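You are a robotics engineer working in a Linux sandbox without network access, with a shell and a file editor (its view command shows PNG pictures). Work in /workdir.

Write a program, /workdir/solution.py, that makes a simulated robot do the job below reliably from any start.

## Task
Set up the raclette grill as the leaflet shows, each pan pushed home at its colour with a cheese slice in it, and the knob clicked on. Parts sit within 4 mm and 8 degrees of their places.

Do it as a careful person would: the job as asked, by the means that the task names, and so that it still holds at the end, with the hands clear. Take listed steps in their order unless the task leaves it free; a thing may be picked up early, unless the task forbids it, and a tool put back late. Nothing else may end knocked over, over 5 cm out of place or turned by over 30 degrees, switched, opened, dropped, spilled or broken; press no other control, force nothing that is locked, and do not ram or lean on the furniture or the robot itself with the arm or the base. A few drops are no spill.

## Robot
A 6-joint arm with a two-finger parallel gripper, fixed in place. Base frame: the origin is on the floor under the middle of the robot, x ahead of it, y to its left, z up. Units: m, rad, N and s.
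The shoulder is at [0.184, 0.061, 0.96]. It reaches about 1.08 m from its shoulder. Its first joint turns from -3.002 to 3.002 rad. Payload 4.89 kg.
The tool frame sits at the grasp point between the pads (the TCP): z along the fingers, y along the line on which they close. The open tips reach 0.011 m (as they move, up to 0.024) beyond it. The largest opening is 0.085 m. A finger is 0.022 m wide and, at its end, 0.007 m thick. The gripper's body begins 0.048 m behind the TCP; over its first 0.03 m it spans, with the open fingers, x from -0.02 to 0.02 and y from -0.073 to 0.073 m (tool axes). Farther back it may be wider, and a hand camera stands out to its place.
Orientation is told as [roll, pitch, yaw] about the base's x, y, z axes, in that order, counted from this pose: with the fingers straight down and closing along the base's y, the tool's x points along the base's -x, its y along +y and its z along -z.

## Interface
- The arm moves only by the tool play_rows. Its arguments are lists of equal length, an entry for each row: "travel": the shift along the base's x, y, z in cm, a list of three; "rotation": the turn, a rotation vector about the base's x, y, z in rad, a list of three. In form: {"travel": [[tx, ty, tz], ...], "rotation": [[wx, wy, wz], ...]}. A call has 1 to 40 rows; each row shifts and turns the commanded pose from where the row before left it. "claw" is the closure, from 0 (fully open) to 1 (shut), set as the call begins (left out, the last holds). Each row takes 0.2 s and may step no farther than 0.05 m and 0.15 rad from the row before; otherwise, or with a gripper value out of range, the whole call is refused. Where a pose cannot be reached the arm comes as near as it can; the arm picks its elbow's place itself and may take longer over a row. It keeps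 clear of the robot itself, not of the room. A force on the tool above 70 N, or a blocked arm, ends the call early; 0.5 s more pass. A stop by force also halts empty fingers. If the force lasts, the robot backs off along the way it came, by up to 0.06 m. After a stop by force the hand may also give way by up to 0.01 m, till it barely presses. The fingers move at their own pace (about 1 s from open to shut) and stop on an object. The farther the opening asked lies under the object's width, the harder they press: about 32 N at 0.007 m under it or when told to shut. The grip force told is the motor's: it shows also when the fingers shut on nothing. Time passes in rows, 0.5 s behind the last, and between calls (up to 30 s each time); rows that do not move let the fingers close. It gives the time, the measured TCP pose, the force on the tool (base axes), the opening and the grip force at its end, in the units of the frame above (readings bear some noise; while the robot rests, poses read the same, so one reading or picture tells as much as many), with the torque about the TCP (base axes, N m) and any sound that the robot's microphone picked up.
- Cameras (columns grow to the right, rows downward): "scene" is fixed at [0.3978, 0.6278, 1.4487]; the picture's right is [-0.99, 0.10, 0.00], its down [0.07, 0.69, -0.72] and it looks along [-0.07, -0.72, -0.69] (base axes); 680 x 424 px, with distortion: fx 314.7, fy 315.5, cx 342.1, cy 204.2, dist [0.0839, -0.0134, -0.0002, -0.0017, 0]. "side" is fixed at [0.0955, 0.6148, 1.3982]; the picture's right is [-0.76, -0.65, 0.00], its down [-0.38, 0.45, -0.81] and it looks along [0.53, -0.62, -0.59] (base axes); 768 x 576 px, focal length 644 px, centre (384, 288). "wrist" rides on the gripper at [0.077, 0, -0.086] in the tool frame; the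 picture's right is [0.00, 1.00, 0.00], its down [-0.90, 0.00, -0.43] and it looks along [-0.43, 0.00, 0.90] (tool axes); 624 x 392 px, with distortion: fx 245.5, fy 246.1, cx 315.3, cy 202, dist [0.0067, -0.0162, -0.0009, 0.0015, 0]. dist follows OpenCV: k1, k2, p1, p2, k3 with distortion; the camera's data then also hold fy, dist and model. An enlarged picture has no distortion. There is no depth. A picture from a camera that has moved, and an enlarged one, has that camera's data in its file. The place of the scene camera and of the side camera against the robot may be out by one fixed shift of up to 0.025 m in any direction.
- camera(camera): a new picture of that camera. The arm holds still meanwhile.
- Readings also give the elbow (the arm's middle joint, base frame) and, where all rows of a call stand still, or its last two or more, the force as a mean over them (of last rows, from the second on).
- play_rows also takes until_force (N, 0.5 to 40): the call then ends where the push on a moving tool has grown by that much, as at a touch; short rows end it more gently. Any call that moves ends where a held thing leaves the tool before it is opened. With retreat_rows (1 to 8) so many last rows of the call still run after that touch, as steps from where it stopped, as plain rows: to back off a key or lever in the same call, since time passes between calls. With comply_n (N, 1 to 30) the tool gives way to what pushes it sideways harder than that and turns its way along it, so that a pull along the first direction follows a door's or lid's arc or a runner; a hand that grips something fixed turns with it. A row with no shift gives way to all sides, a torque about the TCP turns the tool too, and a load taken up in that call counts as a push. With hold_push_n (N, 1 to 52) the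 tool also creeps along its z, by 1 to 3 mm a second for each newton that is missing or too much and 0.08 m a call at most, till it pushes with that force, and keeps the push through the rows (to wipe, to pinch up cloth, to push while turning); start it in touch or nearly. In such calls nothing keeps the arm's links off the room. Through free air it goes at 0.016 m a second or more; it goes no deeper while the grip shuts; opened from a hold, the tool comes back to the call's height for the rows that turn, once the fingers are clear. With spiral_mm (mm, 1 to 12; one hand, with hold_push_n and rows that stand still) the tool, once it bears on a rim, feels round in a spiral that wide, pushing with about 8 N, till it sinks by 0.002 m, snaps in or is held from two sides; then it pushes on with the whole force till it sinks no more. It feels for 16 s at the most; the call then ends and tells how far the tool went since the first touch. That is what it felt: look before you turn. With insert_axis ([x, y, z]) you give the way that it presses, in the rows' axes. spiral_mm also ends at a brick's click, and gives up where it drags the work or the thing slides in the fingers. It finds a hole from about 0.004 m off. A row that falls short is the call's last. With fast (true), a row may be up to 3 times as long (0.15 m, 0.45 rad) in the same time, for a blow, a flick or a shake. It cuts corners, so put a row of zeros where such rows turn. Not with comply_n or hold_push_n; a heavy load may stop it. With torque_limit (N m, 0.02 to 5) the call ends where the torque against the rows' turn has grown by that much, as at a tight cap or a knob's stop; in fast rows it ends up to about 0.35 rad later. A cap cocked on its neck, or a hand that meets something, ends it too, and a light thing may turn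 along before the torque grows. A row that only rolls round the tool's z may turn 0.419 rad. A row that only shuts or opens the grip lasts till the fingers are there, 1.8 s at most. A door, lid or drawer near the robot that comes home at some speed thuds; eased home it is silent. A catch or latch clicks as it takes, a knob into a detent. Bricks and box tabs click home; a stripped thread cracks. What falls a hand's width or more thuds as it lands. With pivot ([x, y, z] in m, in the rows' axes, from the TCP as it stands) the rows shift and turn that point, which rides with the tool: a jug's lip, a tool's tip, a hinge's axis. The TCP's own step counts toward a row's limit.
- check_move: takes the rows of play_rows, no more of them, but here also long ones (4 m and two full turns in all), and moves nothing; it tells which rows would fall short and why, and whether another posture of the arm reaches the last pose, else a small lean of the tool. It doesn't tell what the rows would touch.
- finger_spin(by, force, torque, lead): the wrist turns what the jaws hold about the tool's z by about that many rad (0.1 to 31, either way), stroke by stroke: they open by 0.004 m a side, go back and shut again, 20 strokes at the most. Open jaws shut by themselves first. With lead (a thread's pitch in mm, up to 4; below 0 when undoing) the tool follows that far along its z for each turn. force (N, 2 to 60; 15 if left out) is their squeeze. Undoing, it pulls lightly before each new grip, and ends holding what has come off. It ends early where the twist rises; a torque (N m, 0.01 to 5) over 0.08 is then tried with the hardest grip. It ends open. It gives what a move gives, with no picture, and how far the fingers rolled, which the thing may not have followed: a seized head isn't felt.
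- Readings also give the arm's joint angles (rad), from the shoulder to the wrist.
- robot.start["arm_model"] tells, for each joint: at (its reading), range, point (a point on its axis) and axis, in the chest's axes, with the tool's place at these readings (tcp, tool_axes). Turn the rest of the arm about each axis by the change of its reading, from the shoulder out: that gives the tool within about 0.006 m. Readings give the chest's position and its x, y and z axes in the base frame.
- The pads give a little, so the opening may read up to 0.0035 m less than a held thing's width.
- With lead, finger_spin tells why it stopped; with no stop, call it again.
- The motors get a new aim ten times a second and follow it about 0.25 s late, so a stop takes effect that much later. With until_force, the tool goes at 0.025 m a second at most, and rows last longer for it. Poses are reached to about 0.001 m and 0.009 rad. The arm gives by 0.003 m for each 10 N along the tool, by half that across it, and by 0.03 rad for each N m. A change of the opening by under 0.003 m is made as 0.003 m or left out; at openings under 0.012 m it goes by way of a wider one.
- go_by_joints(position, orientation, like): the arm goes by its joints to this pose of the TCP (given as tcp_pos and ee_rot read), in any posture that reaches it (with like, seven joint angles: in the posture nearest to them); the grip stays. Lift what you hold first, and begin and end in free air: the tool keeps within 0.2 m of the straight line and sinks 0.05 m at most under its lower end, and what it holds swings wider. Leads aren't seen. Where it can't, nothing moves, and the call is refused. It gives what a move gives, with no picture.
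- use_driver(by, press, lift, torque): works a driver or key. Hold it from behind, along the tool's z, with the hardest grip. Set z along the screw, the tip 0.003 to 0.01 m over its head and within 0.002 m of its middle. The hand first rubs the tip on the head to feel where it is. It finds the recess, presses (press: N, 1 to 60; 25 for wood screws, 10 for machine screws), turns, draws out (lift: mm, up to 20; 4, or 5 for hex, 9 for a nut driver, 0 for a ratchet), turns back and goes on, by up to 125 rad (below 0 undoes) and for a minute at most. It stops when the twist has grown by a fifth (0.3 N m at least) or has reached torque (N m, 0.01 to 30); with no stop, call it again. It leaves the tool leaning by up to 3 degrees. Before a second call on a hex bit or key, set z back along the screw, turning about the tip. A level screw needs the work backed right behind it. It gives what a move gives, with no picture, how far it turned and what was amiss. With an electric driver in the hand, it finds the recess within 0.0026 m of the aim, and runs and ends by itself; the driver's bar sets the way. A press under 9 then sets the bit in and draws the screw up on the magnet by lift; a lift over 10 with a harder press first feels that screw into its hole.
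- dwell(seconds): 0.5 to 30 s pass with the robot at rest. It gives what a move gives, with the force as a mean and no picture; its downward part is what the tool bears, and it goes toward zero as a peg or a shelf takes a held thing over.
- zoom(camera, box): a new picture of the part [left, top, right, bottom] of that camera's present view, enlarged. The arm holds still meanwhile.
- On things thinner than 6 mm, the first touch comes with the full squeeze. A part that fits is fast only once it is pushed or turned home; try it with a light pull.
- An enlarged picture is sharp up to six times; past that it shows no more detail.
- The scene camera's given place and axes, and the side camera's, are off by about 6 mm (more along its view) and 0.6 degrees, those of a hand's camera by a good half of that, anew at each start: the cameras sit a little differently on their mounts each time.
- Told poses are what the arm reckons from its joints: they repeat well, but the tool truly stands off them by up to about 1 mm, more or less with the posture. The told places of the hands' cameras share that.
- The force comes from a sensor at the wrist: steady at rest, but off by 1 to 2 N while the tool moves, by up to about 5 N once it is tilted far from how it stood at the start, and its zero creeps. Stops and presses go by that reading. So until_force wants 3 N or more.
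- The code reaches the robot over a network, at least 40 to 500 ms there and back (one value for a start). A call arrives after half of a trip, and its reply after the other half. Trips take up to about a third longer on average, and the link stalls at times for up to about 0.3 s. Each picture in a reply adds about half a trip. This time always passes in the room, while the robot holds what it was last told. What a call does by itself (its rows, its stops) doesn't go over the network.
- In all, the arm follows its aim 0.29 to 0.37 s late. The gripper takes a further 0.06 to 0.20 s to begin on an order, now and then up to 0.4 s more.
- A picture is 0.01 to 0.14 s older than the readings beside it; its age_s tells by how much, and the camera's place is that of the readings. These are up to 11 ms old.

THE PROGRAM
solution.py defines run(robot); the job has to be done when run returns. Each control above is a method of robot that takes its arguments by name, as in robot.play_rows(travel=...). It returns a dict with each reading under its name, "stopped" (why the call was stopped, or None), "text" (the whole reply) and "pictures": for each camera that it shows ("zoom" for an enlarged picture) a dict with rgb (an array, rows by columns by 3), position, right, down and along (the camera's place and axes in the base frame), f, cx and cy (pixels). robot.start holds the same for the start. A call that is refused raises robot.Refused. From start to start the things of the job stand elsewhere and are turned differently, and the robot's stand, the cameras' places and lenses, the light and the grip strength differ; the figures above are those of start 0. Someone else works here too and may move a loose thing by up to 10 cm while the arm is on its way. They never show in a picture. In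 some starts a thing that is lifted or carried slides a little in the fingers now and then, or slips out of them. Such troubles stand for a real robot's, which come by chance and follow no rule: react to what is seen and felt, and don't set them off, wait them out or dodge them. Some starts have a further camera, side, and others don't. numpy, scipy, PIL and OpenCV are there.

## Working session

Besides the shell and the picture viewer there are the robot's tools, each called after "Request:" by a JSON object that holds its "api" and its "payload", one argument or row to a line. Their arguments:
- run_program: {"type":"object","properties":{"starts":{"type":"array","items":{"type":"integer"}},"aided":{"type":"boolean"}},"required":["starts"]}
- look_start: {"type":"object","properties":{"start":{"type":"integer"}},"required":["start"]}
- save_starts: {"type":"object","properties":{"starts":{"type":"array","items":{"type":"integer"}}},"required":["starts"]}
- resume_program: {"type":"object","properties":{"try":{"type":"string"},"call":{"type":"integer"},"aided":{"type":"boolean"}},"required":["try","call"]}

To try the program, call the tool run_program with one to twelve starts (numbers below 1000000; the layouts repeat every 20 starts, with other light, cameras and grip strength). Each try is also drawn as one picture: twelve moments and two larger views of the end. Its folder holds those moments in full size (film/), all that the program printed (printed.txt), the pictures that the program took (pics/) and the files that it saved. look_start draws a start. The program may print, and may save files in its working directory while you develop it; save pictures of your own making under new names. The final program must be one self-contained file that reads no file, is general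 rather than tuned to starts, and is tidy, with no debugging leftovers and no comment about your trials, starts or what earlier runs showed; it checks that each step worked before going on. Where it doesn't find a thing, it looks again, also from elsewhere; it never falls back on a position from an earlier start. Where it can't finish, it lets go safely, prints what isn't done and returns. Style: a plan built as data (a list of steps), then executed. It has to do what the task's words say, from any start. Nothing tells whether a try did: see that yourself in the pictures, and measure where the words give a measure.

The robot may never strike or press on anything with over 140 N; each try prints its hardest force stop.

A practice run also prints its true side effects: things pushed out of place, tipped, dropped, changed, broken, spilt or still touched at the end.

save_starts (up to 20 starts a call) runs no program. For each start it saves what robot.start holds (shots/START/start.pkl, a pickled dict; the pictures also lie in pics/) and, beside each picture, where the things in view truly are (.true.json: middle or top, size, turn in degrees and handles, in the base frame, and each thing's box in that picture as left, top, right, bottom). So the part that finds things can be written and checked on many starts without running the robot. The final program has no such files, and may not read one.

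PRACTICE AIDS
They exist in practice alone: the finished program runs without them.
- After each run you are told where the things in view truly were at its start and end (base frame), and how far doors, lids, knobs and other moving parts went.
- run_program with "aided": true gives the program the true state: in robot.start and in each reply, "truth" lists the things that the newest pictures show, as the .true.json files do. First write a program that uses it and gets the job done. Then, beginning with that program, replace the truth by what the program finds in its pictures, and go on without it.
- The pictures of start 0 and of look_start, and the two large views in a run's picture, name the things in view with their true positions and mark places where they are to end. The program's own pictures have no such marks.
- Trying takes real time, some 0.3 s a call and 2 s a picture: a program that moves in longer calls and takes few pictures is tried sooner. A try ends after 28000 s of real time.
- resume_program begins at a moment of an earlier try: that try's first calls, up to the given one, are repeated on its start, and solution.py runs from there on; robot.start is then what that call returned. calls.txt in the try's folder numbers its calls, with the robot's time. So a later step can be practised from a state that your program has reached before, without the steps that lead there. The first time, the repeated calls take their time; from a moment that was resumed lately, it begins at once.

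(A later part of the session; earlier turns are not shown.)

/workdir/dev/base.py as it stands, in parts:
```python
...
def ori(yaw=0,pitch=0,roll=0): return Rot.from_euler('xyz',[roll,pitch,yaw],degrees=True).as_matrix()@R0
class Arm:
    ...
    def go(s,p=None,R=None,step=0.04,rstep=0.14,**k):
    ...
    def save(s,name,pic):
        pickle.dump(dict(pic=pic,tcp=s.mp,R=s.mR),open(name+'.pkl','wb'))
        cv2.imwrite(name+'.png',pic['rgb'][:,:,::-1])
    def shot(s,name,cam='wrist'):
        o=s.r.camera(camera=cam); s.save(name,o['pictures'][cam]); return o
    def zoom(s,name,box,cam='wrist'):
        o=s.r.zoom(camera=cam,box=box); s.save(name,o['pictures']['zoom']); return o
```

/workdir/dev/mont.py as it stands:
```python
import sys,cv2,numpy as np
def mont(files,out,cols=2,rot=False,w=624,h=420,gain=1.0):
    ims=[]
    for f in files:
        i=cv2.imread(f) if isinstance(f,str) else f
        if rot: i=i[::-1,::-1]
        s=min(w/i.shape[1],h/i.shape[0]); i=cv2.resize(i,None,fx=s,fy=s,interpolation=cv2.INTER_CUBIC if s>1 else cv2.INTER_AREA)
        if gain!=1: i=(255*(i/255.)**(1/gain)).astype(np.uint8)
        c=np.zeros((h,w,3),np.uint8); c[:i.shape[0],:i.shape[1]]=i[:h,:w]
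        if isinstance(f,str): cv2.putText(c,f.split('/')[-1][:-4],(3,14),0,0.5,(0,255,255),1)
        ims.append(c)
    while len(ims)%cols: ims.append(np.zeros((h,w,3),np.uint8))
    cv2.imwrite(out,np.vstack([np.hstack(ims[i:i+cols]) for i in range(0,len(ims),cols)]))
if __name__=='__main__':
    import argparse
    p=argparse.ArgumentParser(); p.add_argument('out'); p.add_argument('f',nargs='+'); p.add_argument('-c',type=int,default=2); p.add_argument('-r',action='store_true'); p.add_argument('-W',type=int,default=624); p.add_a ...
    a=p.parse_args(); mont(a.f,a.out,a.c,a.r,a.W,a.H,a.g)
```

View /workdir/v/m.png

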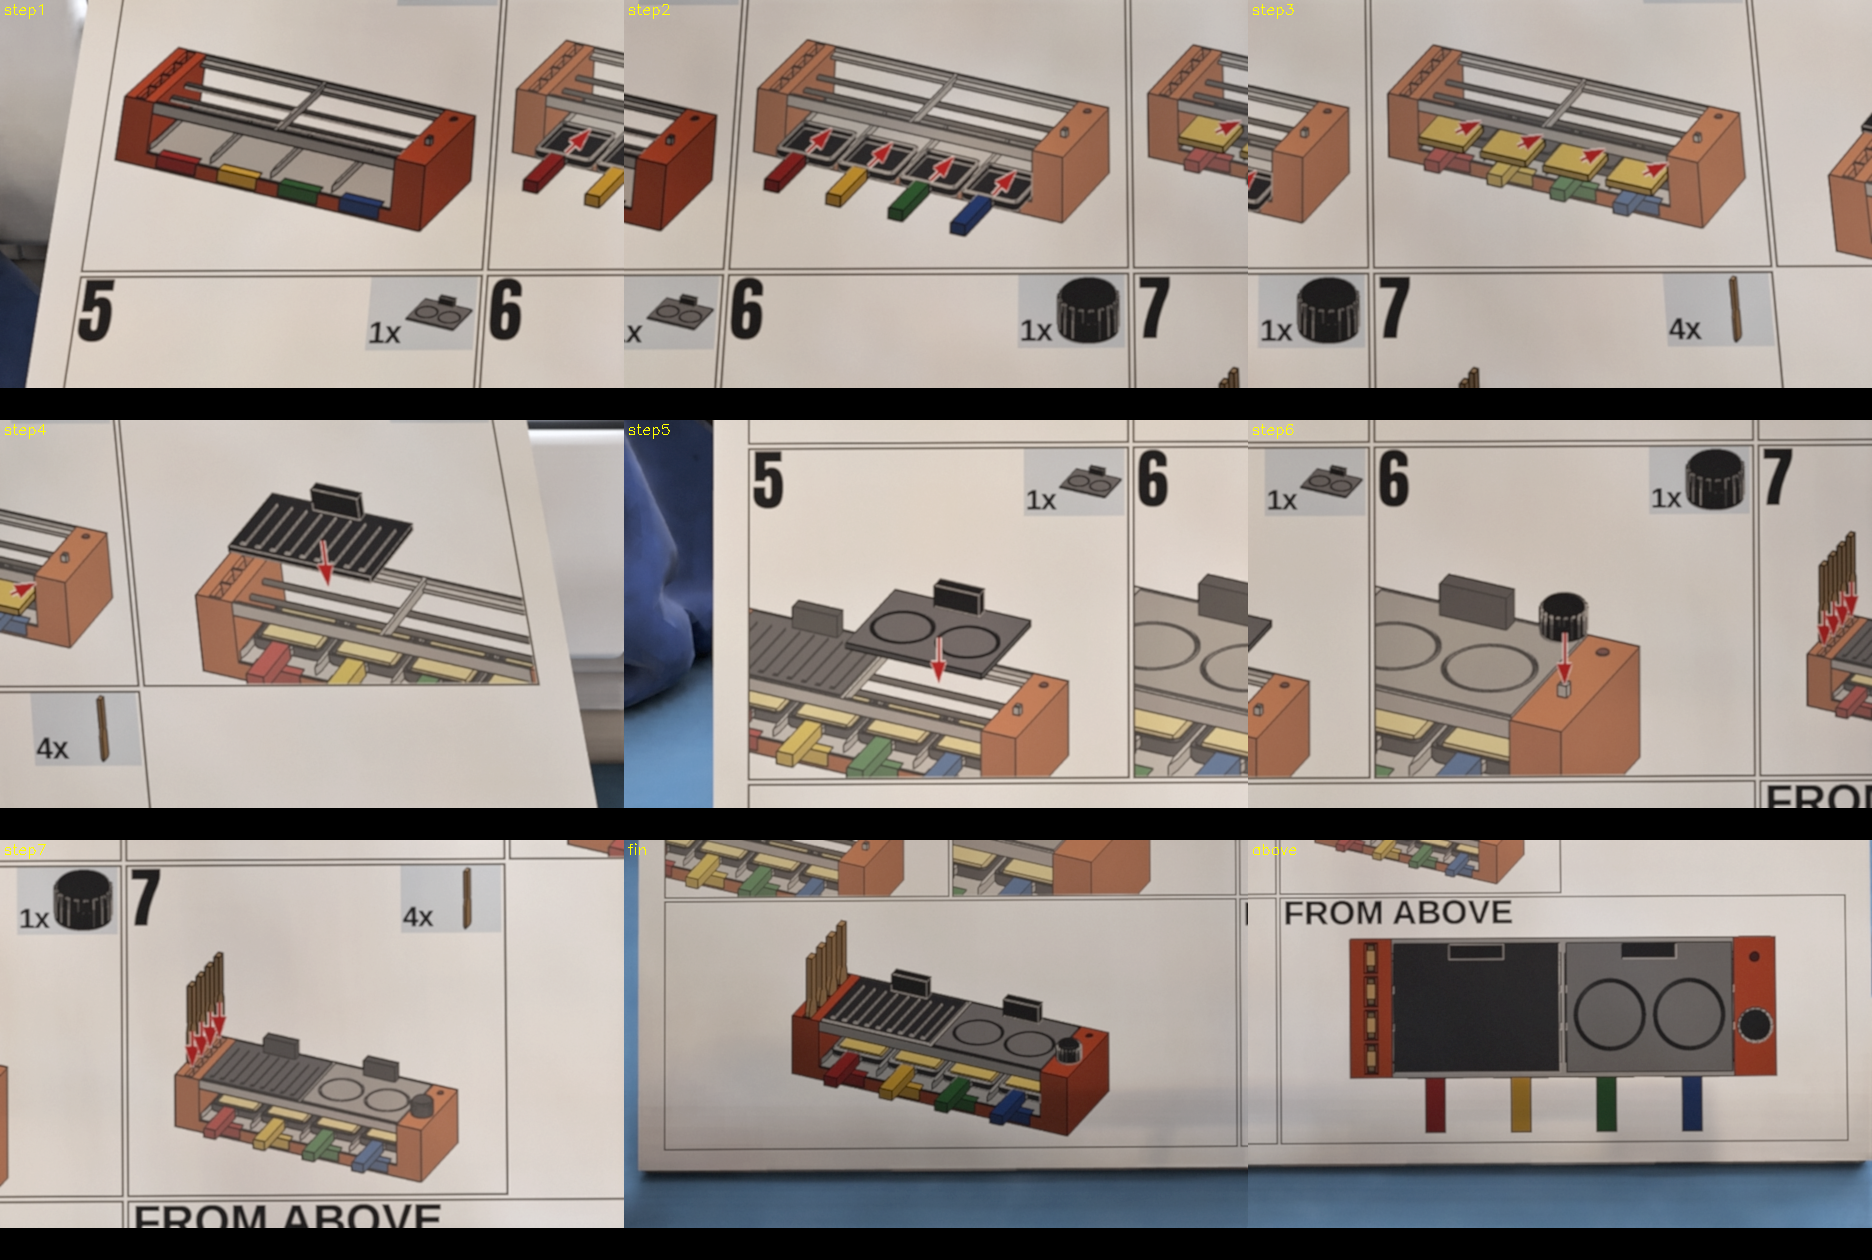

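View /workdir/v/m2.png

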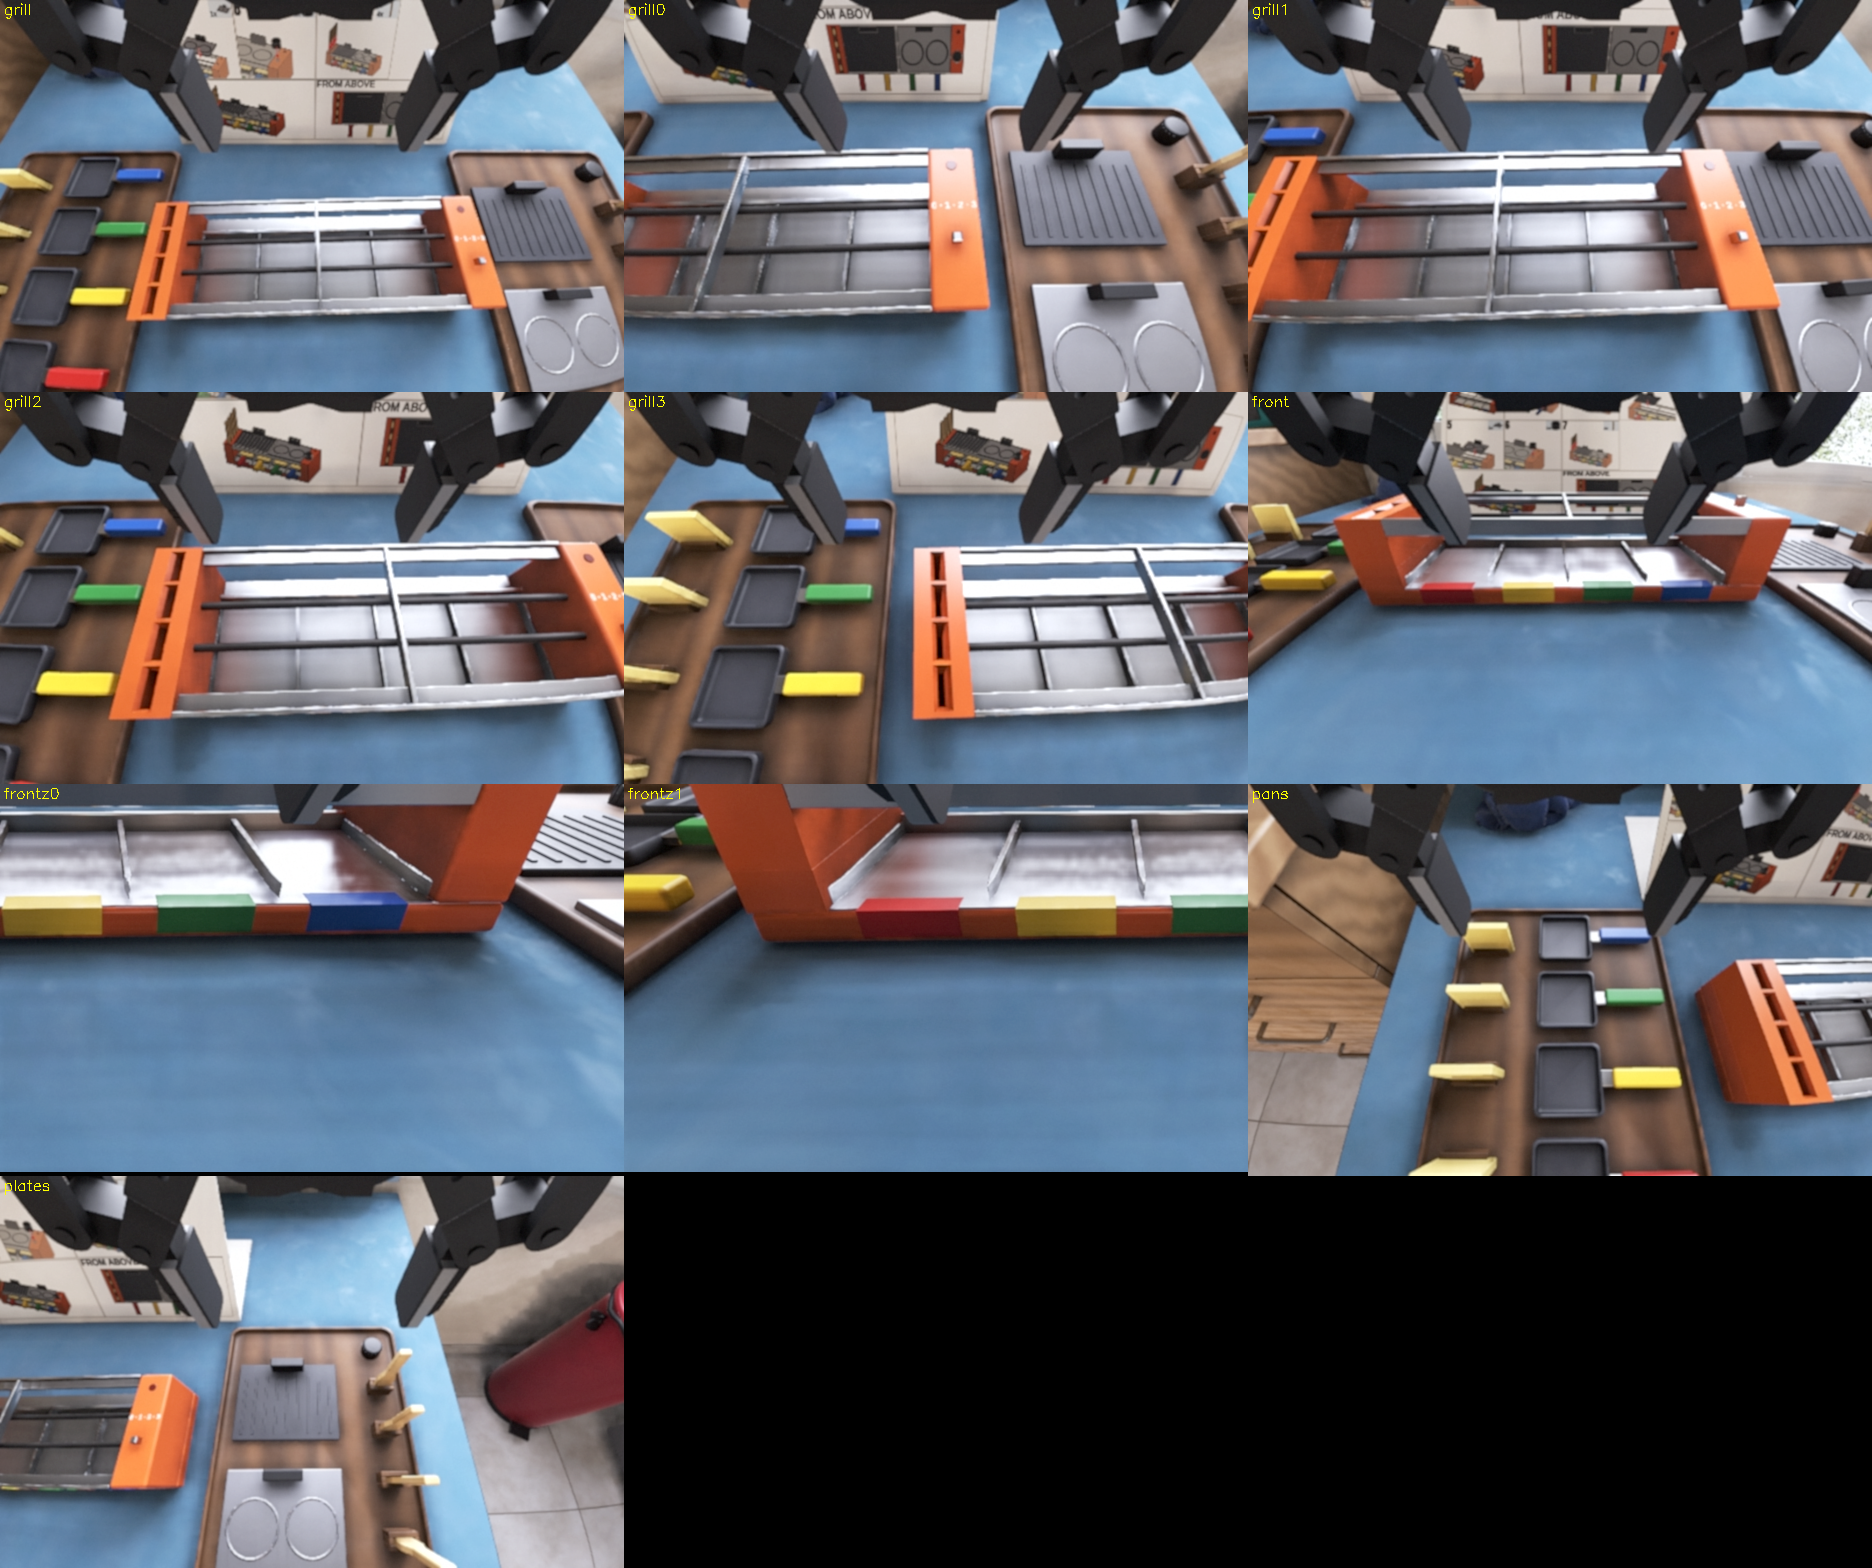

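```bash
cd /workdir; cat >> dev/base.py <<'EOF'
CAMP=np.array([0.077,0,-0.086]); CAMD=np.array([-0.43,0,0.903])
def view(a,name,target,dist,yaw=0,pitch=0,roll=0,zooms=(),full=True):
    R=ori(yaw,pitch,roll); c=np.array(target)-R@CAMD*dist; p=c-R@CAMP
    if np.linalg.norm(Rot.from_matrix(R@a.R.T).as_rotvec())>0.5 or np.linalg.norm(p-a.p)>0.15:
        a.go([a.p[0],a.p[1],max(a.p[2],0.95)]); a.go([p[0],p[1],max(p[2],0.95)],R)
    a.go(p,R)
    if full: a.shot(name)
    for i,z in enumerate(zooms):
        w=312/z; h=196/z
        a.zoom(f'{name}_z{i}',[int(315-w),int(200-h)-(0 if z>3 else 30),int(315+w),int(200+h)-(0 if z>3 else 30)])
EOF
cat dev/base.py > solution.py; cat >> solution.py <<'EOF'
def run(robot):
    a=Arm(robot)
    o=a.go([0.55,0.0,1.08])
    G=[0.597,-0.009,0.80]
    view(a,'g_a',G,0.30,0,10,zooms=[1.7])
    view(a,'g_b',G,0.30,80,10,zooms=[1.7])
    view(a,'g_c',G,0.30,160,10,zooms=[1.7])
    view(a,'g_b2',G,0.30,80,25,zooms=[1.7])
    view(a,'g_a2',G,0.30,0,25,zooms=[1.7])
    view(a,'g_d',G,0.30,-80,10,zooms=[1.7])
    view(a,'g_e',G,0.30,0,-20,zooms=[1.7])
    view(a,'slots',[0.594,0.147,0.828],0.17,0,25,zooms=[2])
    view(a,'shaft',[0.58,-0.165,0.828],0.17,0,25,zooms=[2,6])
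    view(a,'shaftb',[0.58,-0.165,0.828],0.17,0,-10,zooms=[2,6])
    view(a,'midr',[0.597,-0.009,0.828],0.17,80,-10,zooms=[2])
    view(a,'knob',[0.723,-0.42,0.76],0.2,0,25,zooms=[6])
    view(a,'knobb',[0.723,-0.42,0.76],0.2,-60,-5,zooms=[6])
    view(a,'scr',[0.58,-0.423,0.80],0.24,-80,-20,zooms=[2])
    view(a,'scrb',[0.494,-0.423,0.80],0.24,0,-25,zooms=[2])
    view(a,'pan',[0.558,0.275,0.755],0.17,0,25,zooms=[2])
    view(a,'panb',[0.479,0.275,0.755],0.17,0,-30,zooms=[2])
    view(a,'slice',[0.493,0.397,0.77],0.17,0,-30,zooms=[3.1])
    view(a,'sliceb',[0.563,0.397,0.77],0.17,80,-10,zooms=[2])
    view(a,'plate',[0.511,-0.3,0.75],0.17,0,-20,zooms=[1.7])
    a.go([0.5,-0.2,1.0],ori(0))
    for c in ['side']:
        pic=robot.start['pictures'][c]
        a.zoom('hand',[560,0,768,200],'side')
    a.go([0.5,0.2,0.92],ori(90)); a.shot('hs','side'); a.shot('hs2','scene')
EOF
```

```text
(no output)
```

Request:
{"api": "run_program", "payload": {
  "starts": [0]
}}

```text
start 0: the program ran to its end; ended at 117 s after 104 calls; force stops 0; side effects: none; picture: runs/004_start0/film.png
truly, at the start (base frame, m): raclette grill middle [0.597, -0.009, 0.784], turned -89.0 degrees; red raclette pan middle [0.479, 0.275, 0.755], turned 0.0 degrees; yellow raclette pan middle [0.558, 0.275, 0.755], turned 0.0 degrees; green raclette pan middle [0.637, 0.275, 0.755], turned 0.0 degrees; blue raclette pan middle [0.716, 0.275, 0.755], turned 0.0 degrees; raclette slice middle [0.493, 0.397, 0.771], turned -90.0 degrees; raclette slice middle [0.703, 0.397, 0.771], turned -90.0 degrees; raclette slice middle [0.563, 0.397, 0.771], turned -90.0 degrees; raclette slice middle [0.633, 0.397, 0.771], turned -90.0 degrees; ribbed plate middle [0.648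, -0.3, 0.76], turned -90.0 degrees; pancake plate middle [0.511, -0.3, 0.76], turned -90.0 degrees; cheese scraper middle [0.662, -0.423, 0.802], turned -90.0 degrees; cheese scraper middle [0.606, -0.423, 0.802], turned -90.0 degrees; cheese scraper middle [0.55, -0.423, 0.802], turned -90.0 degrees; cheese scraper middle [0.494, -0.423, 0.802], turned -90.0 degrees; heat knob middle [0.723, -0.42, 0.756], turned -90.0 degrees
truly, at the end (base frame, m): raclette grill middle [0.597, -0.009, 0.784], turned -89.0 degrees; red raclette pan middle [0.479, 0.275, 0.755], turned 0.0 degrees; yellow raclette pan middle [0.558, 0.275, 0.755], turned 0.0 degrees; green raclette pan middle [0.637, 0.275, 0.755], turned 0.0 degrees; blue raclette pan middle [0.716, 0.275, 0.755], turned 0.0 degrees; raclette slice middle [0.493, 0.397, 0.771], turned -90.0 degrees; raclette slice middle [0.703, 0.397, 0.771], turned -90.0 degrees; raclette slice middle [0.563, 0.397, 0.771], turned -90.0 degrees; raclette slice middle [0.633, 0.397, 0.771], turned -90.0 degrees; ribbed plate middle [0.648, -0.3, 0.76], turned -90.0 degrees; pancake plate middle [0.511, -0.3, 0.76], turned -90.0 degrees; cheese scraper middle [0.663, -0.423, 0.802], turned -90.0 degrees; cheese scraper middle [0.606, -0.423, 0.802], turned -90.0 degrees; cheese scraper middle [0.55, -0.423, 0.802], turned -90.0 degrees; cheese scraper middle [0.494, -0.423, 0.802], turned -90.0 degrees; walnut tray middle [0.598, 0.315, 0.75], turned -90.0 degrees
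-0.012, -0.106, -0.999] [0.3, 0.2, -0.1] 0.0853 None []
go [ 0.7144 -0.4051  0.8535] -> [0.7095, -0.3909, 0.8599] [-0.03, -0.111, -0.995] [0.0, 0.5, 14.6] 0.0864 None []
go [ 0.7144 -0.4051  0.95  ] -> [0.7085, -0.3901, 0.9492] [-0.014, -0.106, -0.997] [-0.5, -0.2, 0.1] 0.0853 None []
go [ 0.568  -0.3547  0.95  ] -> [0.5618, -0.3392, 0.9491] [-0.024, -0.37, -1.344] [-0.7, -0.2, -0.5] 0.0853 None []
go [ 0.568  -0.3547  0.9139] -> [0.5621, -0.3393, 0.9131] [-0.028, -0.368, -1.344] [-0.6, -0.3, 0.6] 0.0853 None []
go [ 0.568  -0.3547  0.95  ] -> [0.5624, -0.3394, 0.9488] [-0.028, -0.368, -1.344] [0.1, -0.6, -0.8] 0.0853 None []
go [ 0.415 -0.423  0.95 ] -> [0.4099, -0.4077, 0.9496] [-0.035, -0.462, 0.056] [-0.8, -0.1, -0.9] 0.0853 None []
go [ 0.415  -0.423   0.9074] -> [0.4099, -0.4075, 0.9069] [-0.033, -0.463, 0.056] [-1.3, 0.6, -0.8] 0.0853 None []
go [ 0.415 -0.423  0.95 ] -> [0.4095, -0.4073, 0.949] [-0.035, -0.461, 0.056] [-0.7, 1.1, -1.2] 0.0853 None []
go [0.5901 0.275  0.95  ] -> [0.5834, 0.2918, 0.949] [0.011, 0.417, 0.056] [1.4, -0.6, 1.2] 0.0853 None []
go [0.5901 0.275  0.8145] -> [0.5843, 0.2909, 0.8135] [0.012, 0.419, 0.056] [1.1, 0.2, 1.0] 0.0853 None []
go [0.5901 0.275  0.95  ] -> [0.5841, 0.2907, 0.9494] [0.013, 0.415, 0.056] [1.4, -0.3, 0.1] 0.0853 None []
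go [0.4486 0.275  0.95  ] -> [0.4431, 0.2907, 0.9489] [-0.035, -0.542, 0.059] [-1.0, 0.6, -1.3] 0.0853 None []
go [0.4486 0.275  0.8154] -> [0.4427, 0.2905, 0.8145] [-0.037, -0.541, 0.059] [-1.0, 1.3, -0.8] 0.0853 None []
go [0.4626 0.397  0.8304] -> [0.4566, 0.413, 0.8298] [-0.04, -0.539, 0.059] [-0.9, 1.0, -0.7] 0.0853 None []
go [0.4626 0.397  0.95  ] -> [0.4571, 0.4128, 0.9495] [-0.037, -0.541, 0.059] [-1.4, 0.4, -1.3] 0.0853 None []
go [0.5616 0.3892 0.95  ] -> [0.5549, 0.4053, 0.9493] [-0.019, -0.196, 1.447] [-0.2, 0.5, 0.8] 0.0853 None []
go [0.5616 0.3892 0.8372] -> [0.556, 0.4055, 0.8368] [-0.019, -0.195, 1.445] [-0.3, 0.5, 0.7] 0.0853 None []
go [0.5616 0.3892 0.95  ] -> [0.5555, 0.4052, 0.9493] [-0.021, -0.195, 1.445] [0.3, 0.8, 0.3] 0.0853 None []
go [ 0.4916 -0.3     0.95  ] -> [0.4852, -0.2845, 0.9492] [-0.024, -0.37, 0.049] [-0.3, 0.8, -0.5] 0.0853 None []
go [ 0.4916 -0.3     0.8148] -> [0.4854, -0.2842, 0.8144] [-0.028, -0.37, 0.05] [-0.9, 0.2, -0.1] 0.0853 None []
go [ 0.5 -0.2  1. ] -> [0.4938, -0.1834, 0.9999] [-0.01, -0.023, 0.049] [-0.4, 0.2, -0.5] 0.0853 None []
go [0.5  0.2  0.92] -> [0.494, 0.2154, 0.9191] [-0.01, -0.021, 1.623] [-0.5, -0.3, 0.3] 0.0853 None []
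```

```bash
cd /workdir; R=runs/004_start0; sed -n 28,42p $R/printed.txt; python3 dev/mont.py v/m.png $R/slots_z0.png $R/shaft_z*.png $R/shaftb_z*.png $R/midr_z0.png $R/knob_z0.png $R/knobb_z0.png $R/scr_z0.png $R/scrb_z0.png $R/pan_z0.png $R/panb_z0.png $R/slice_z0.png $R/sliceb_z0.png $R/plate_z0.png -c 3 -r -g 1.3
```

```text
go [ 0.5721 -0.165   0.95  ] -> [0.5729, -0.1643, 0.9501] [-0.004, -0.176, -0.003] [-0.6, 0.5, -1.0] 0.0853 None []
go [ 0.5721 -0.165   0.8952] -> [0.5732, -0.1655, 0.8951] [-0.002, -0.174, -0.003] [-0.2, 0.5, 0.1] 0.0853 None []
go [ 0.5721 -0.165   0.95  ] -> [0.573, -0.1651, 0.9493] [-0.004, -0.174, -0.003] [-0.6, 0.2, -1.1] 0.0853 None []
go [ 0.5956 -0.0168  0.95  ] -> [0.5965, -0.0169, 0.9491] [-0.002, -0.171, 1.396] [0.5, 1.0, 0.4] 0.0853 None []
go [ 0.5956 -0.0168  0.8952] -> [0.597, -0.0169, 0.895] [-0.002, -0.171, 1.394] [-0.1, 1.0, -0.2] 0.0853 None []
go [ 0.5956 -0.0168  0.95  ] -> [0.5964, -0.0167, 0.9499] [-0.003, -0.171, 1.394] [0.2, 0.1, -0.5] 0.0853 None []
go [ 0.7548 -0.42    0.95  ] -> [0.7494, -0.4055, 0.9487] [0.01, 0.416, 0.052] [0.4, -0.1, 0.7] 0.0853 None []
go [ 0.7548 -0.42    0.8495] -> [0.7495, -0.4052, 0.8492] [0.012, 0.417, 0.055] [1.3, -0.2, 1.2] 0.0853 None []
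go [ 0.7548 -0.42    0.95  ] -> [0.7504, -0.4056, 0.9496] [0.008, 0.412, 0.054] [1.2, 0.0, 0.2] 0.0853 None []
go [ 0.7144 -0.4051  0.95  ] -> [0.7087, -0.3899, 0.9493] [-0.012, -0.106, -0.999] [0.3, 0.2, -0.1] 0.0853 None []
go [ 0.7144 -0.4051  0.8535] -> [0.7095, -0.3909, 0.8599] [-0.03, -0.111, -0.995] [0.0, 0.5, 14.6] 0.0864 None []
go [ 0.7144 -0.4051  0.95  ] -> [0.7085, -0.3901, 0.9492] [-0.014, -0.106, -0.997] [-0.5, -0.2, 0.1] 0.0853 None []
go [ 0.568  -0.3547  0.95  ] -> [0.5618, -0.3392, 0.9491] [-0.024, -0.37, -1.344] [-0.7, -0.2, -0.5] 0.0853 None []
go [ 0.568  -0.3547  0.9139] -> [0.5621, -0.3393, 0.9131] [-0.028, -0.368, -1.344] [-0.6, -0.3, 0.6] 0.0853 None []
go [ 0.568  -0.3547  0.95  ] -> [0.5624, -0.3394, 0.9488] [-0.028, -0.368, -1.344] [0.1, -0.6, -0.8] 0.0853 None []
```

View /workdir/v/m.png

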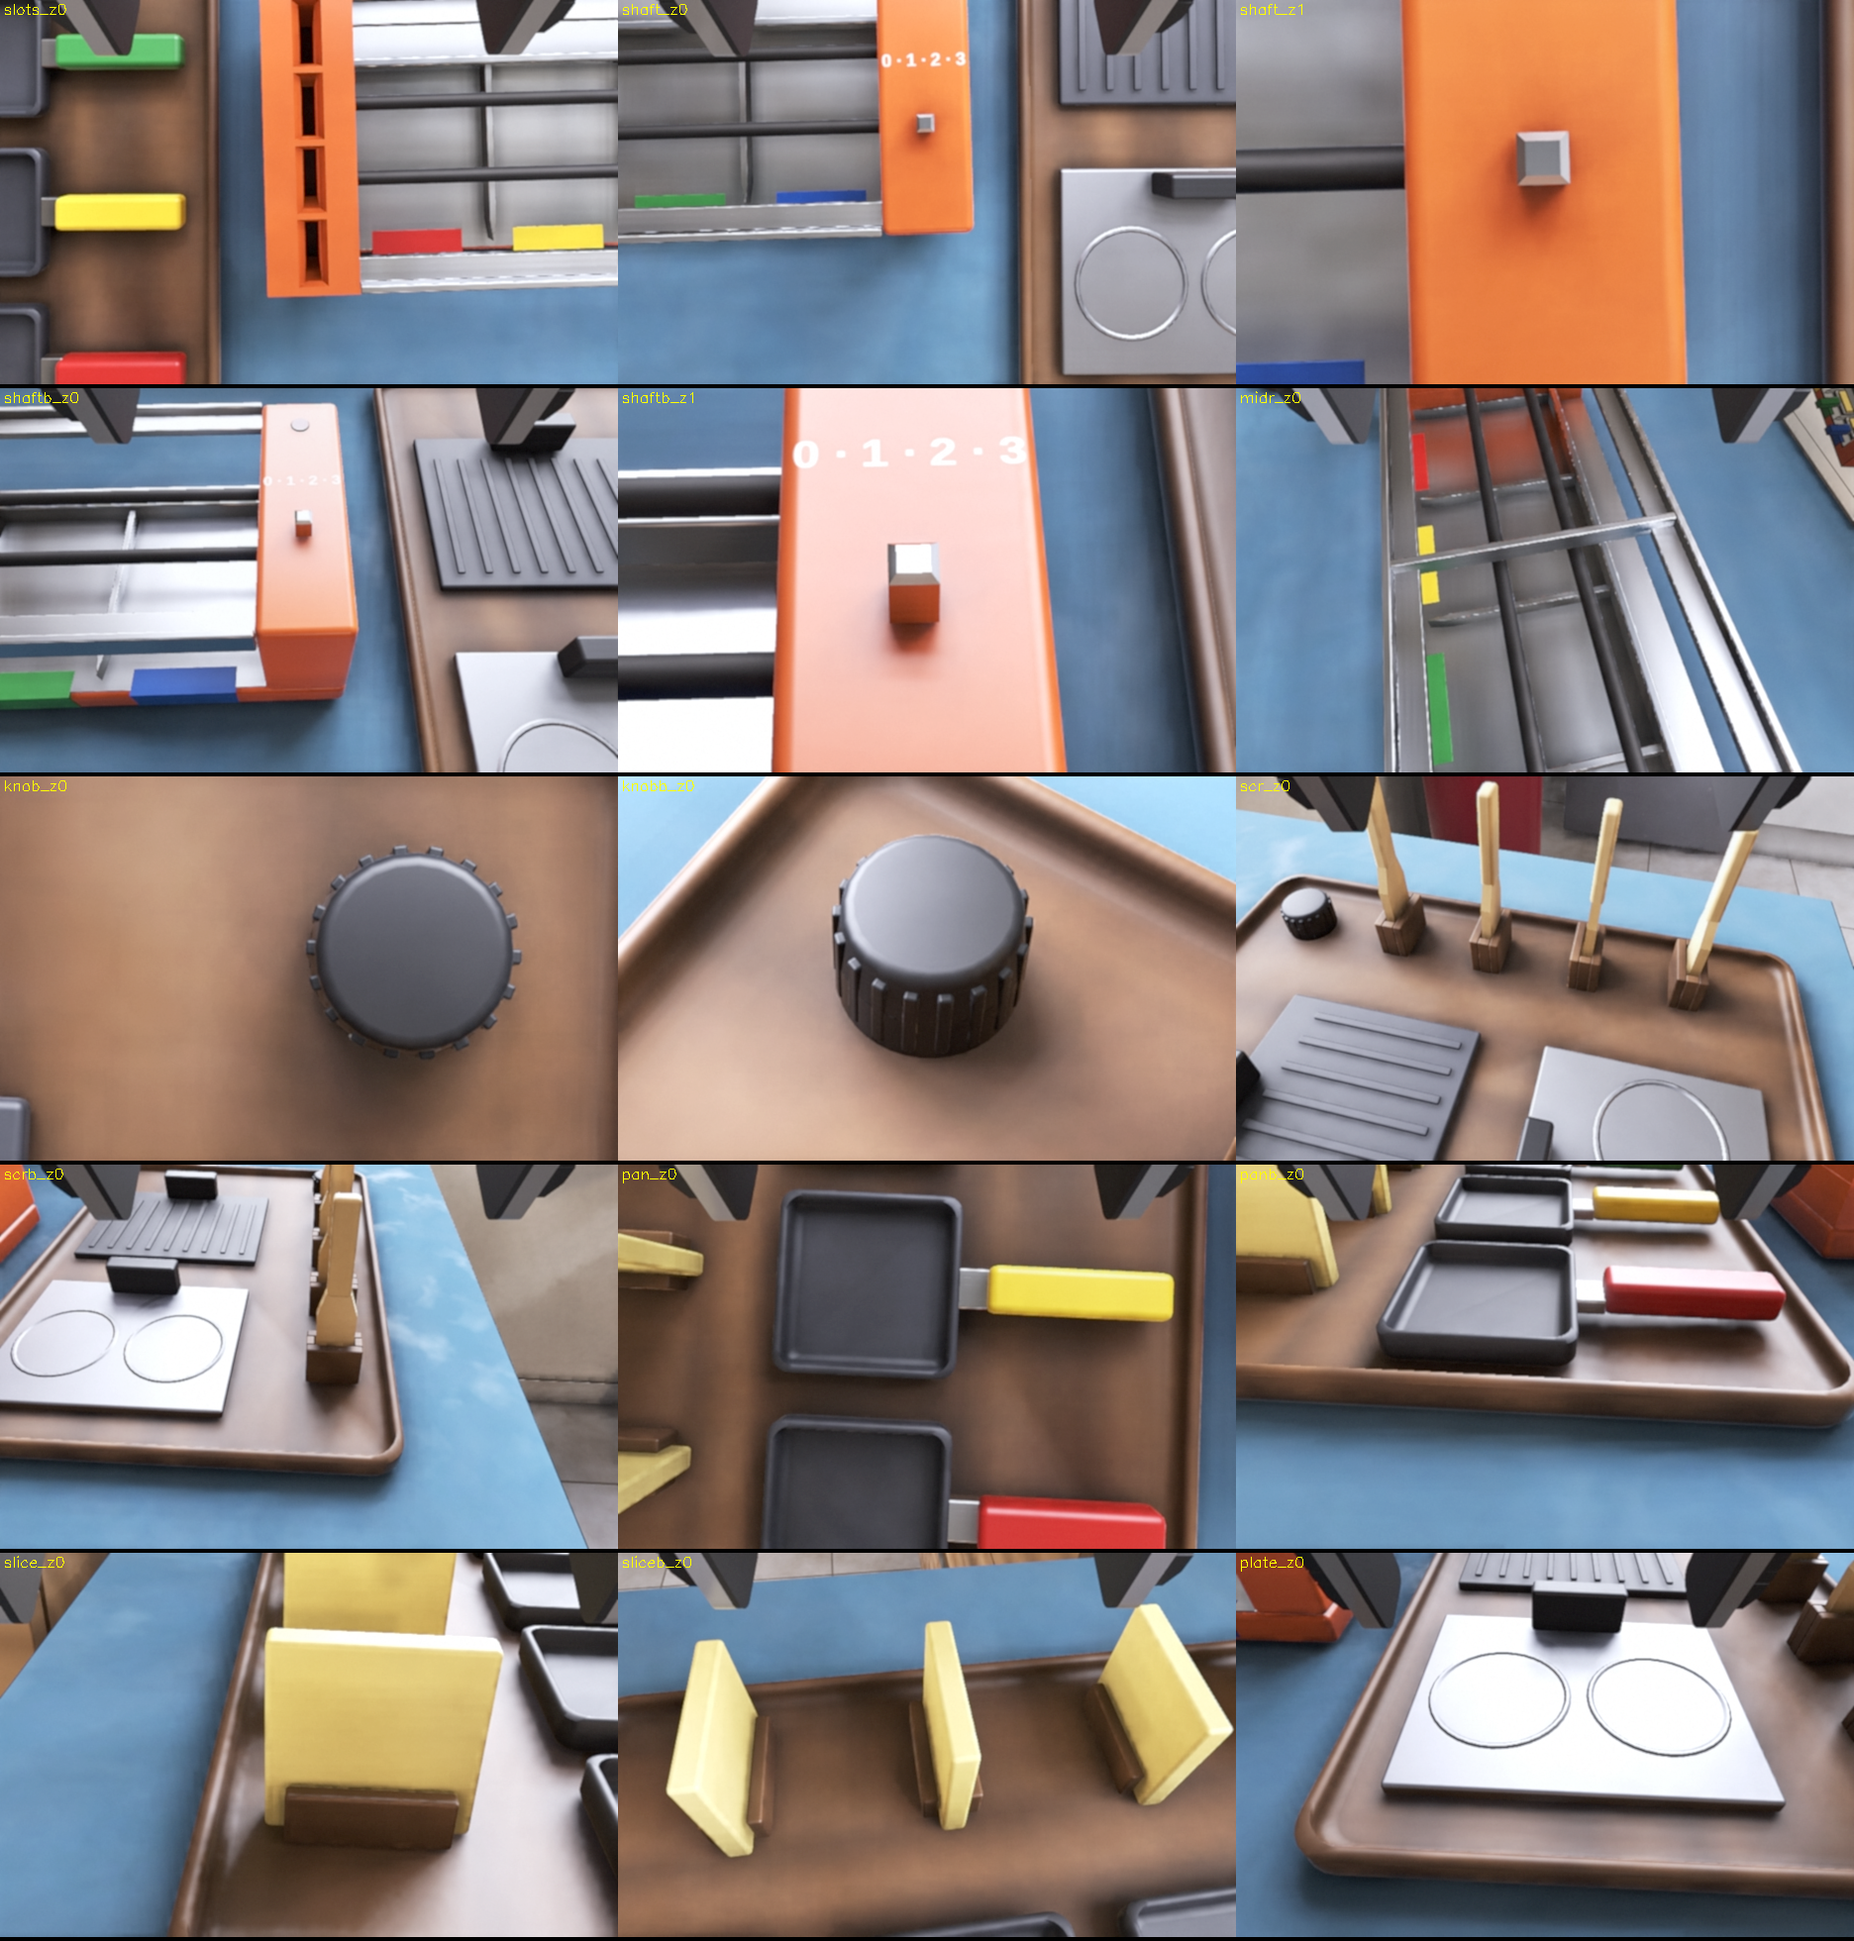

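```bash
cd /workdir; cat > dev/geo.py <<'EOF'
import numpy as np, cv2, pickle, glob, json
from scipy.spatial.transform import Rotation as Rot
from scipy.optimize import least_squares
class Cam:
    def __init__(s,pic,corr=np.zeros(6)):
        s.pic=pic; s.rgb=pic['rgb']
        A=np.array([pic['right'],pic['down'],pic['along']]).T
        u,_,v=np.linalg.svd(A); s.A0=u@v; s.c0=np.array(pic['position'])
        s.f=np.array([pic['f'],pic.get('fy',pic['f'])]); s.pp=np.array([pic['cx'],pic['cy']]); s.dist=np.array(pic.get('dist',np.zeros(5)),float)
        s.set(corr)
    def set(s,corr):
        s.A=s.A0@Rot.from_rotvec(corr[3:6]).as_matrix(); s.c=s.c0+s.A0@corr[:3]
    def proj(s,P):
        q=(np.asarray(P)-s.c)@s.A; x=q[...,0]/q[...,2]; y=q[...,1]/q[...,2]
        k1,k2,p1,p2,k3=s.dist; r=x*x+y*y; g=1+k1*r+k2*r*r+k3*r**3
        return np.stack([x*g+2*p1*x*y+p2*(r+2*x*x),y*g+p1*(r+2*y*y)+2*p2*x*y],-1)*s.f+s.pp
    def norm(s,uv):
        K=np.array([[s.f[0],0,s.pp[0]],[0,s.f[1],s.pp[1]],[0,0,1]])
        n=cv2.undistortPoints(np.asarray(uv,float).reshape(-1,1,2),K,s.dist).reshape(-1,2)
        return np.c_[n,np.ones(len(n))]
    def ray(s,uv): return s.norm(uv)@s.A.T
    def onz(s,uv,z):
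        d=s.ray(uv); return s.c+d*((z-s.c[2])/d[:,2])[:,None]
    def rect(s,O,U,V,ur,vr,res):
        u=np.arange(ur[0],ur[1],res); v=np.arange(vr[0],vr[1],res)
        P=np.array(O)+u[None,:,None]*np.array(U)+v[:,None,None]*np.array(V)
        m=s.proj(P).astype(np.float32)
        return cv2.remap(s.rgb,m[...,0],m[...,1],cv2.INTER_CUBIC)
def load(f,corr=np.zeros(6)): return Cam(pickle.load(open(f,'rb'))['pic'],corr)
def grid(im,ur,vr,res,step=0.01):
    im=np.ascontiguousarray(im[:,:,::-1]); im=(255*(im/255.)**0.8).astype(np.uint8)
    for k in range(int(np.ceil(ur[0]/step)),int(ur[1]/step)+1):
        x=int(round((k*step-ur[0])/res)); im[::4,min(x,im.shape[1]-1)]=(0,255,0); cv2.putText(im,f'{k*step*1000:.0f}',(x+1,10),0,0.35,(0,255,255),1)
    for k in range(int(np.ceil(vr[0]/step)),int(vr[1]/step)+1):
        y=int(round((k*step-vr[0])/res)); im[min(y,im.shape[0]-1),::4]=(0,255,0); cv2.putText(im,f'{k*step*1000:.0f}',(1,y-1),0,0.35,(0,255,255),1)
    return im
EOF
cat > dev/ba.py <<'EOF'
import sys; sys.path.insert(0,'dev')
from geo import *
R=sys.argv[1]
fs=sorted(f for f in glob.glob(R+'/*.pkl') if not any(k in f for k in('hs','hand')))
cams=[load(f) for f in fs]
sift=cv2.SIFT_create(contrastThreshold=0.02)
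K=[]
for c in cams:
    g=cv2.cvtColor(c.rgb,cv2.COLOR_RGB2GRAY); k,d=sift.detectAndCompute(g,None)
    K.append((c.norm(np.array([p.pt for p in k])-0.25),d))
M=[]
bf=cv2.BFMatcher()
def epi(i,j,a,b):
    ra=a@cams[i].A.T; rb=b@cams[j].A.T; t=cams[j].c-cams[i].c
    ra/=np.linalg.norm(ra,axis=1)[:,None]; rb/=np.linalg.norm(rb,axis=1)[:,None]
    n=np.cross(ra,rb); nn=np.linalg.norm(n,axis=1)
    s=(np.cross(t,rb)*n).sum(1)/nn**2; u=(np.cross(t,ra)*n).sum(1)/nn**2
    return (n@t)/nn/np.maximum(0.05,(abs(s)+abs(u))/2),s,u,nn
for i in range(len(cams)):
    for j in range(i):
        if np.linalg.norm(cams[i].c-cams[j].c)<0.03 : continue
        m=[a for a,b in bf.knnMatch(K[i][1],K[j][1],k=2) if a.distance<0.7*b.distance]
        if len(m)<5: continue
        a=K[i][0][[x.queryIdx for x in m]]; b=K[j][0][[x.trainIdx for x in m]]
        e,s,u,nn=epi(i,j,a,b); ok=(abs(e)<0.04)&(s>0.1)&(u>0.1)&(s<1)&(nn>0.1)
        if ok.sum()>=4: M.append((i,j,a[ok],b[ok]))
print(len(M),sum(len(m[2]) for m in M))
def res(x):
    for c in cams: c.set(x)
    return np.concatenate([epi(*m)[0] for m in M])*250
x=np.zeros(6)
for sc in (3,1,0.4):
    r=least_squares(res,x,loss='cauchy',f_scale=sc,x_scale=[1e-3]*6); x=r.x
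    print(np.round(x*1000,2),np.median(abs(r.fun)))
np.save(R+'/corr.npy',x)
EOF
python3 dev/ba.py runs/004_start0
```

```text
179 3492
[ 0.63  1.61  2.13 -5.93 -2.69  2.74] 0.35794417894494535
[ 0.8   1.64  2.04 -6.08 -3.06  2.82] 0.35471903837992247
[ 0.84  1.62  1.97 -6.21 -3.18  2.87] 0.3505986083744018
```

```bash
cd /workdir; cat > dev/m1.py <<'EOF'
import sys; sys.path.insert(0,'dev')
from geo import *
R='runs/004_start0'; corr=np.load(R+'/corr.npy')
a=np.radians(-89); X=np.array([np.cos(a),np.sin(a),0]); Y=np.array([-np.sin(a),np.cos(a),0]); Z=np.array([0,0,1.]); O=np.array([0.597,-0.009,0.74])
# height of the knob block's top by photo-consistency of the lettering
c1=load(R+'/shaft_z0.pkl',corr); c2=load(R+'/shaftb_z0.pkl',corr); c3=load(R+'/g_b_z0.pkl',corr)
for z in np.arange(0.074,0.084,0.0005):
    i=[c.rect(O+Z*z,X,Y,(0.144,0.168),(0.0,0.025),0.0002)[...,2].astype(float) for c in (c1,c2,c3)]
    i=[k-cv2.GaussianBlur(k,(0,0),8) for k in i]
    print(round(z,4),[round(np.corrcoef(i[0].ravel(),k.ravel())[0,1],2) for k in i[1:]],end='; ')
z=0.079
ims=[]
for n,ur in (('slots_z0',(-0.18,-0.05)),('shaft_z0',(0.05,0.18)),('shaftb_z0',(0.05,0.18)),('g_a2_z0',(-0.065,0.065))):
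    c=load(R+f'/{n}.pkl',corr); vr=(-0.065,0.065)
    ims.append(grid(c.rect(O+Z*z,X,Y,ur,vr,0.00016)[:812,:812],ur,vr,0.00016))
cv2.imwrite('v/m.png',np.vstack([np.hstack(ims[:2]),np.hstack(ims[2:])]))
EOF
python3 dev/m1.py
```

```text
0.074 [np.float64(0.15), np.float64(0.0)]; 0.0745 [np.float64(0.21), np.float64(0.08)]; 0.075 [np.float64(0.24), np.float64(0.16)]; 0.0755 [np.float64(0.24), np.float64(0.25)]; 0.076 [np.float64(0.21), np.float64(0.33)]; 0.0765 [np.float64(0.17), np.float64(0.4)]; 0.077 [np.float64(0.16), np.float64(0.47)]; 0.0775 [np.float64(0.2), np.float64(0.51)]; 0.078 [np.float64(0.32), np.float64(0.53)]; 0.0785 [np.float64(0.52), np.float64(0.54)]; 0.079 [np.float64(0.74), np.float64(0.52)]; 0.0795 [np.float64(0.88), np.float64(0.48)]; 0.08 [np.float64(0.87), np.float64(0.42)]; 0.0805 [np.float64(0.7), np.float64(0.35)]; 0.081 [np.float64(0.46), np.float64(0.28)]; 0.0815 [np.float64(0.25), np.float64(0.2)]; 0.082 [np.float64(0.12), np.float64(0.13)]; 0.0825 [np.float64(0.09), np.float64(0.06)]; 0.083 [np.float64(0.11), np.float64(0.0)]; 0.0835 [np.float64(0.14), np.float64(-0.05)]; 0.084 [np.float64(0.17), np.float64(-0.09)]; 
```

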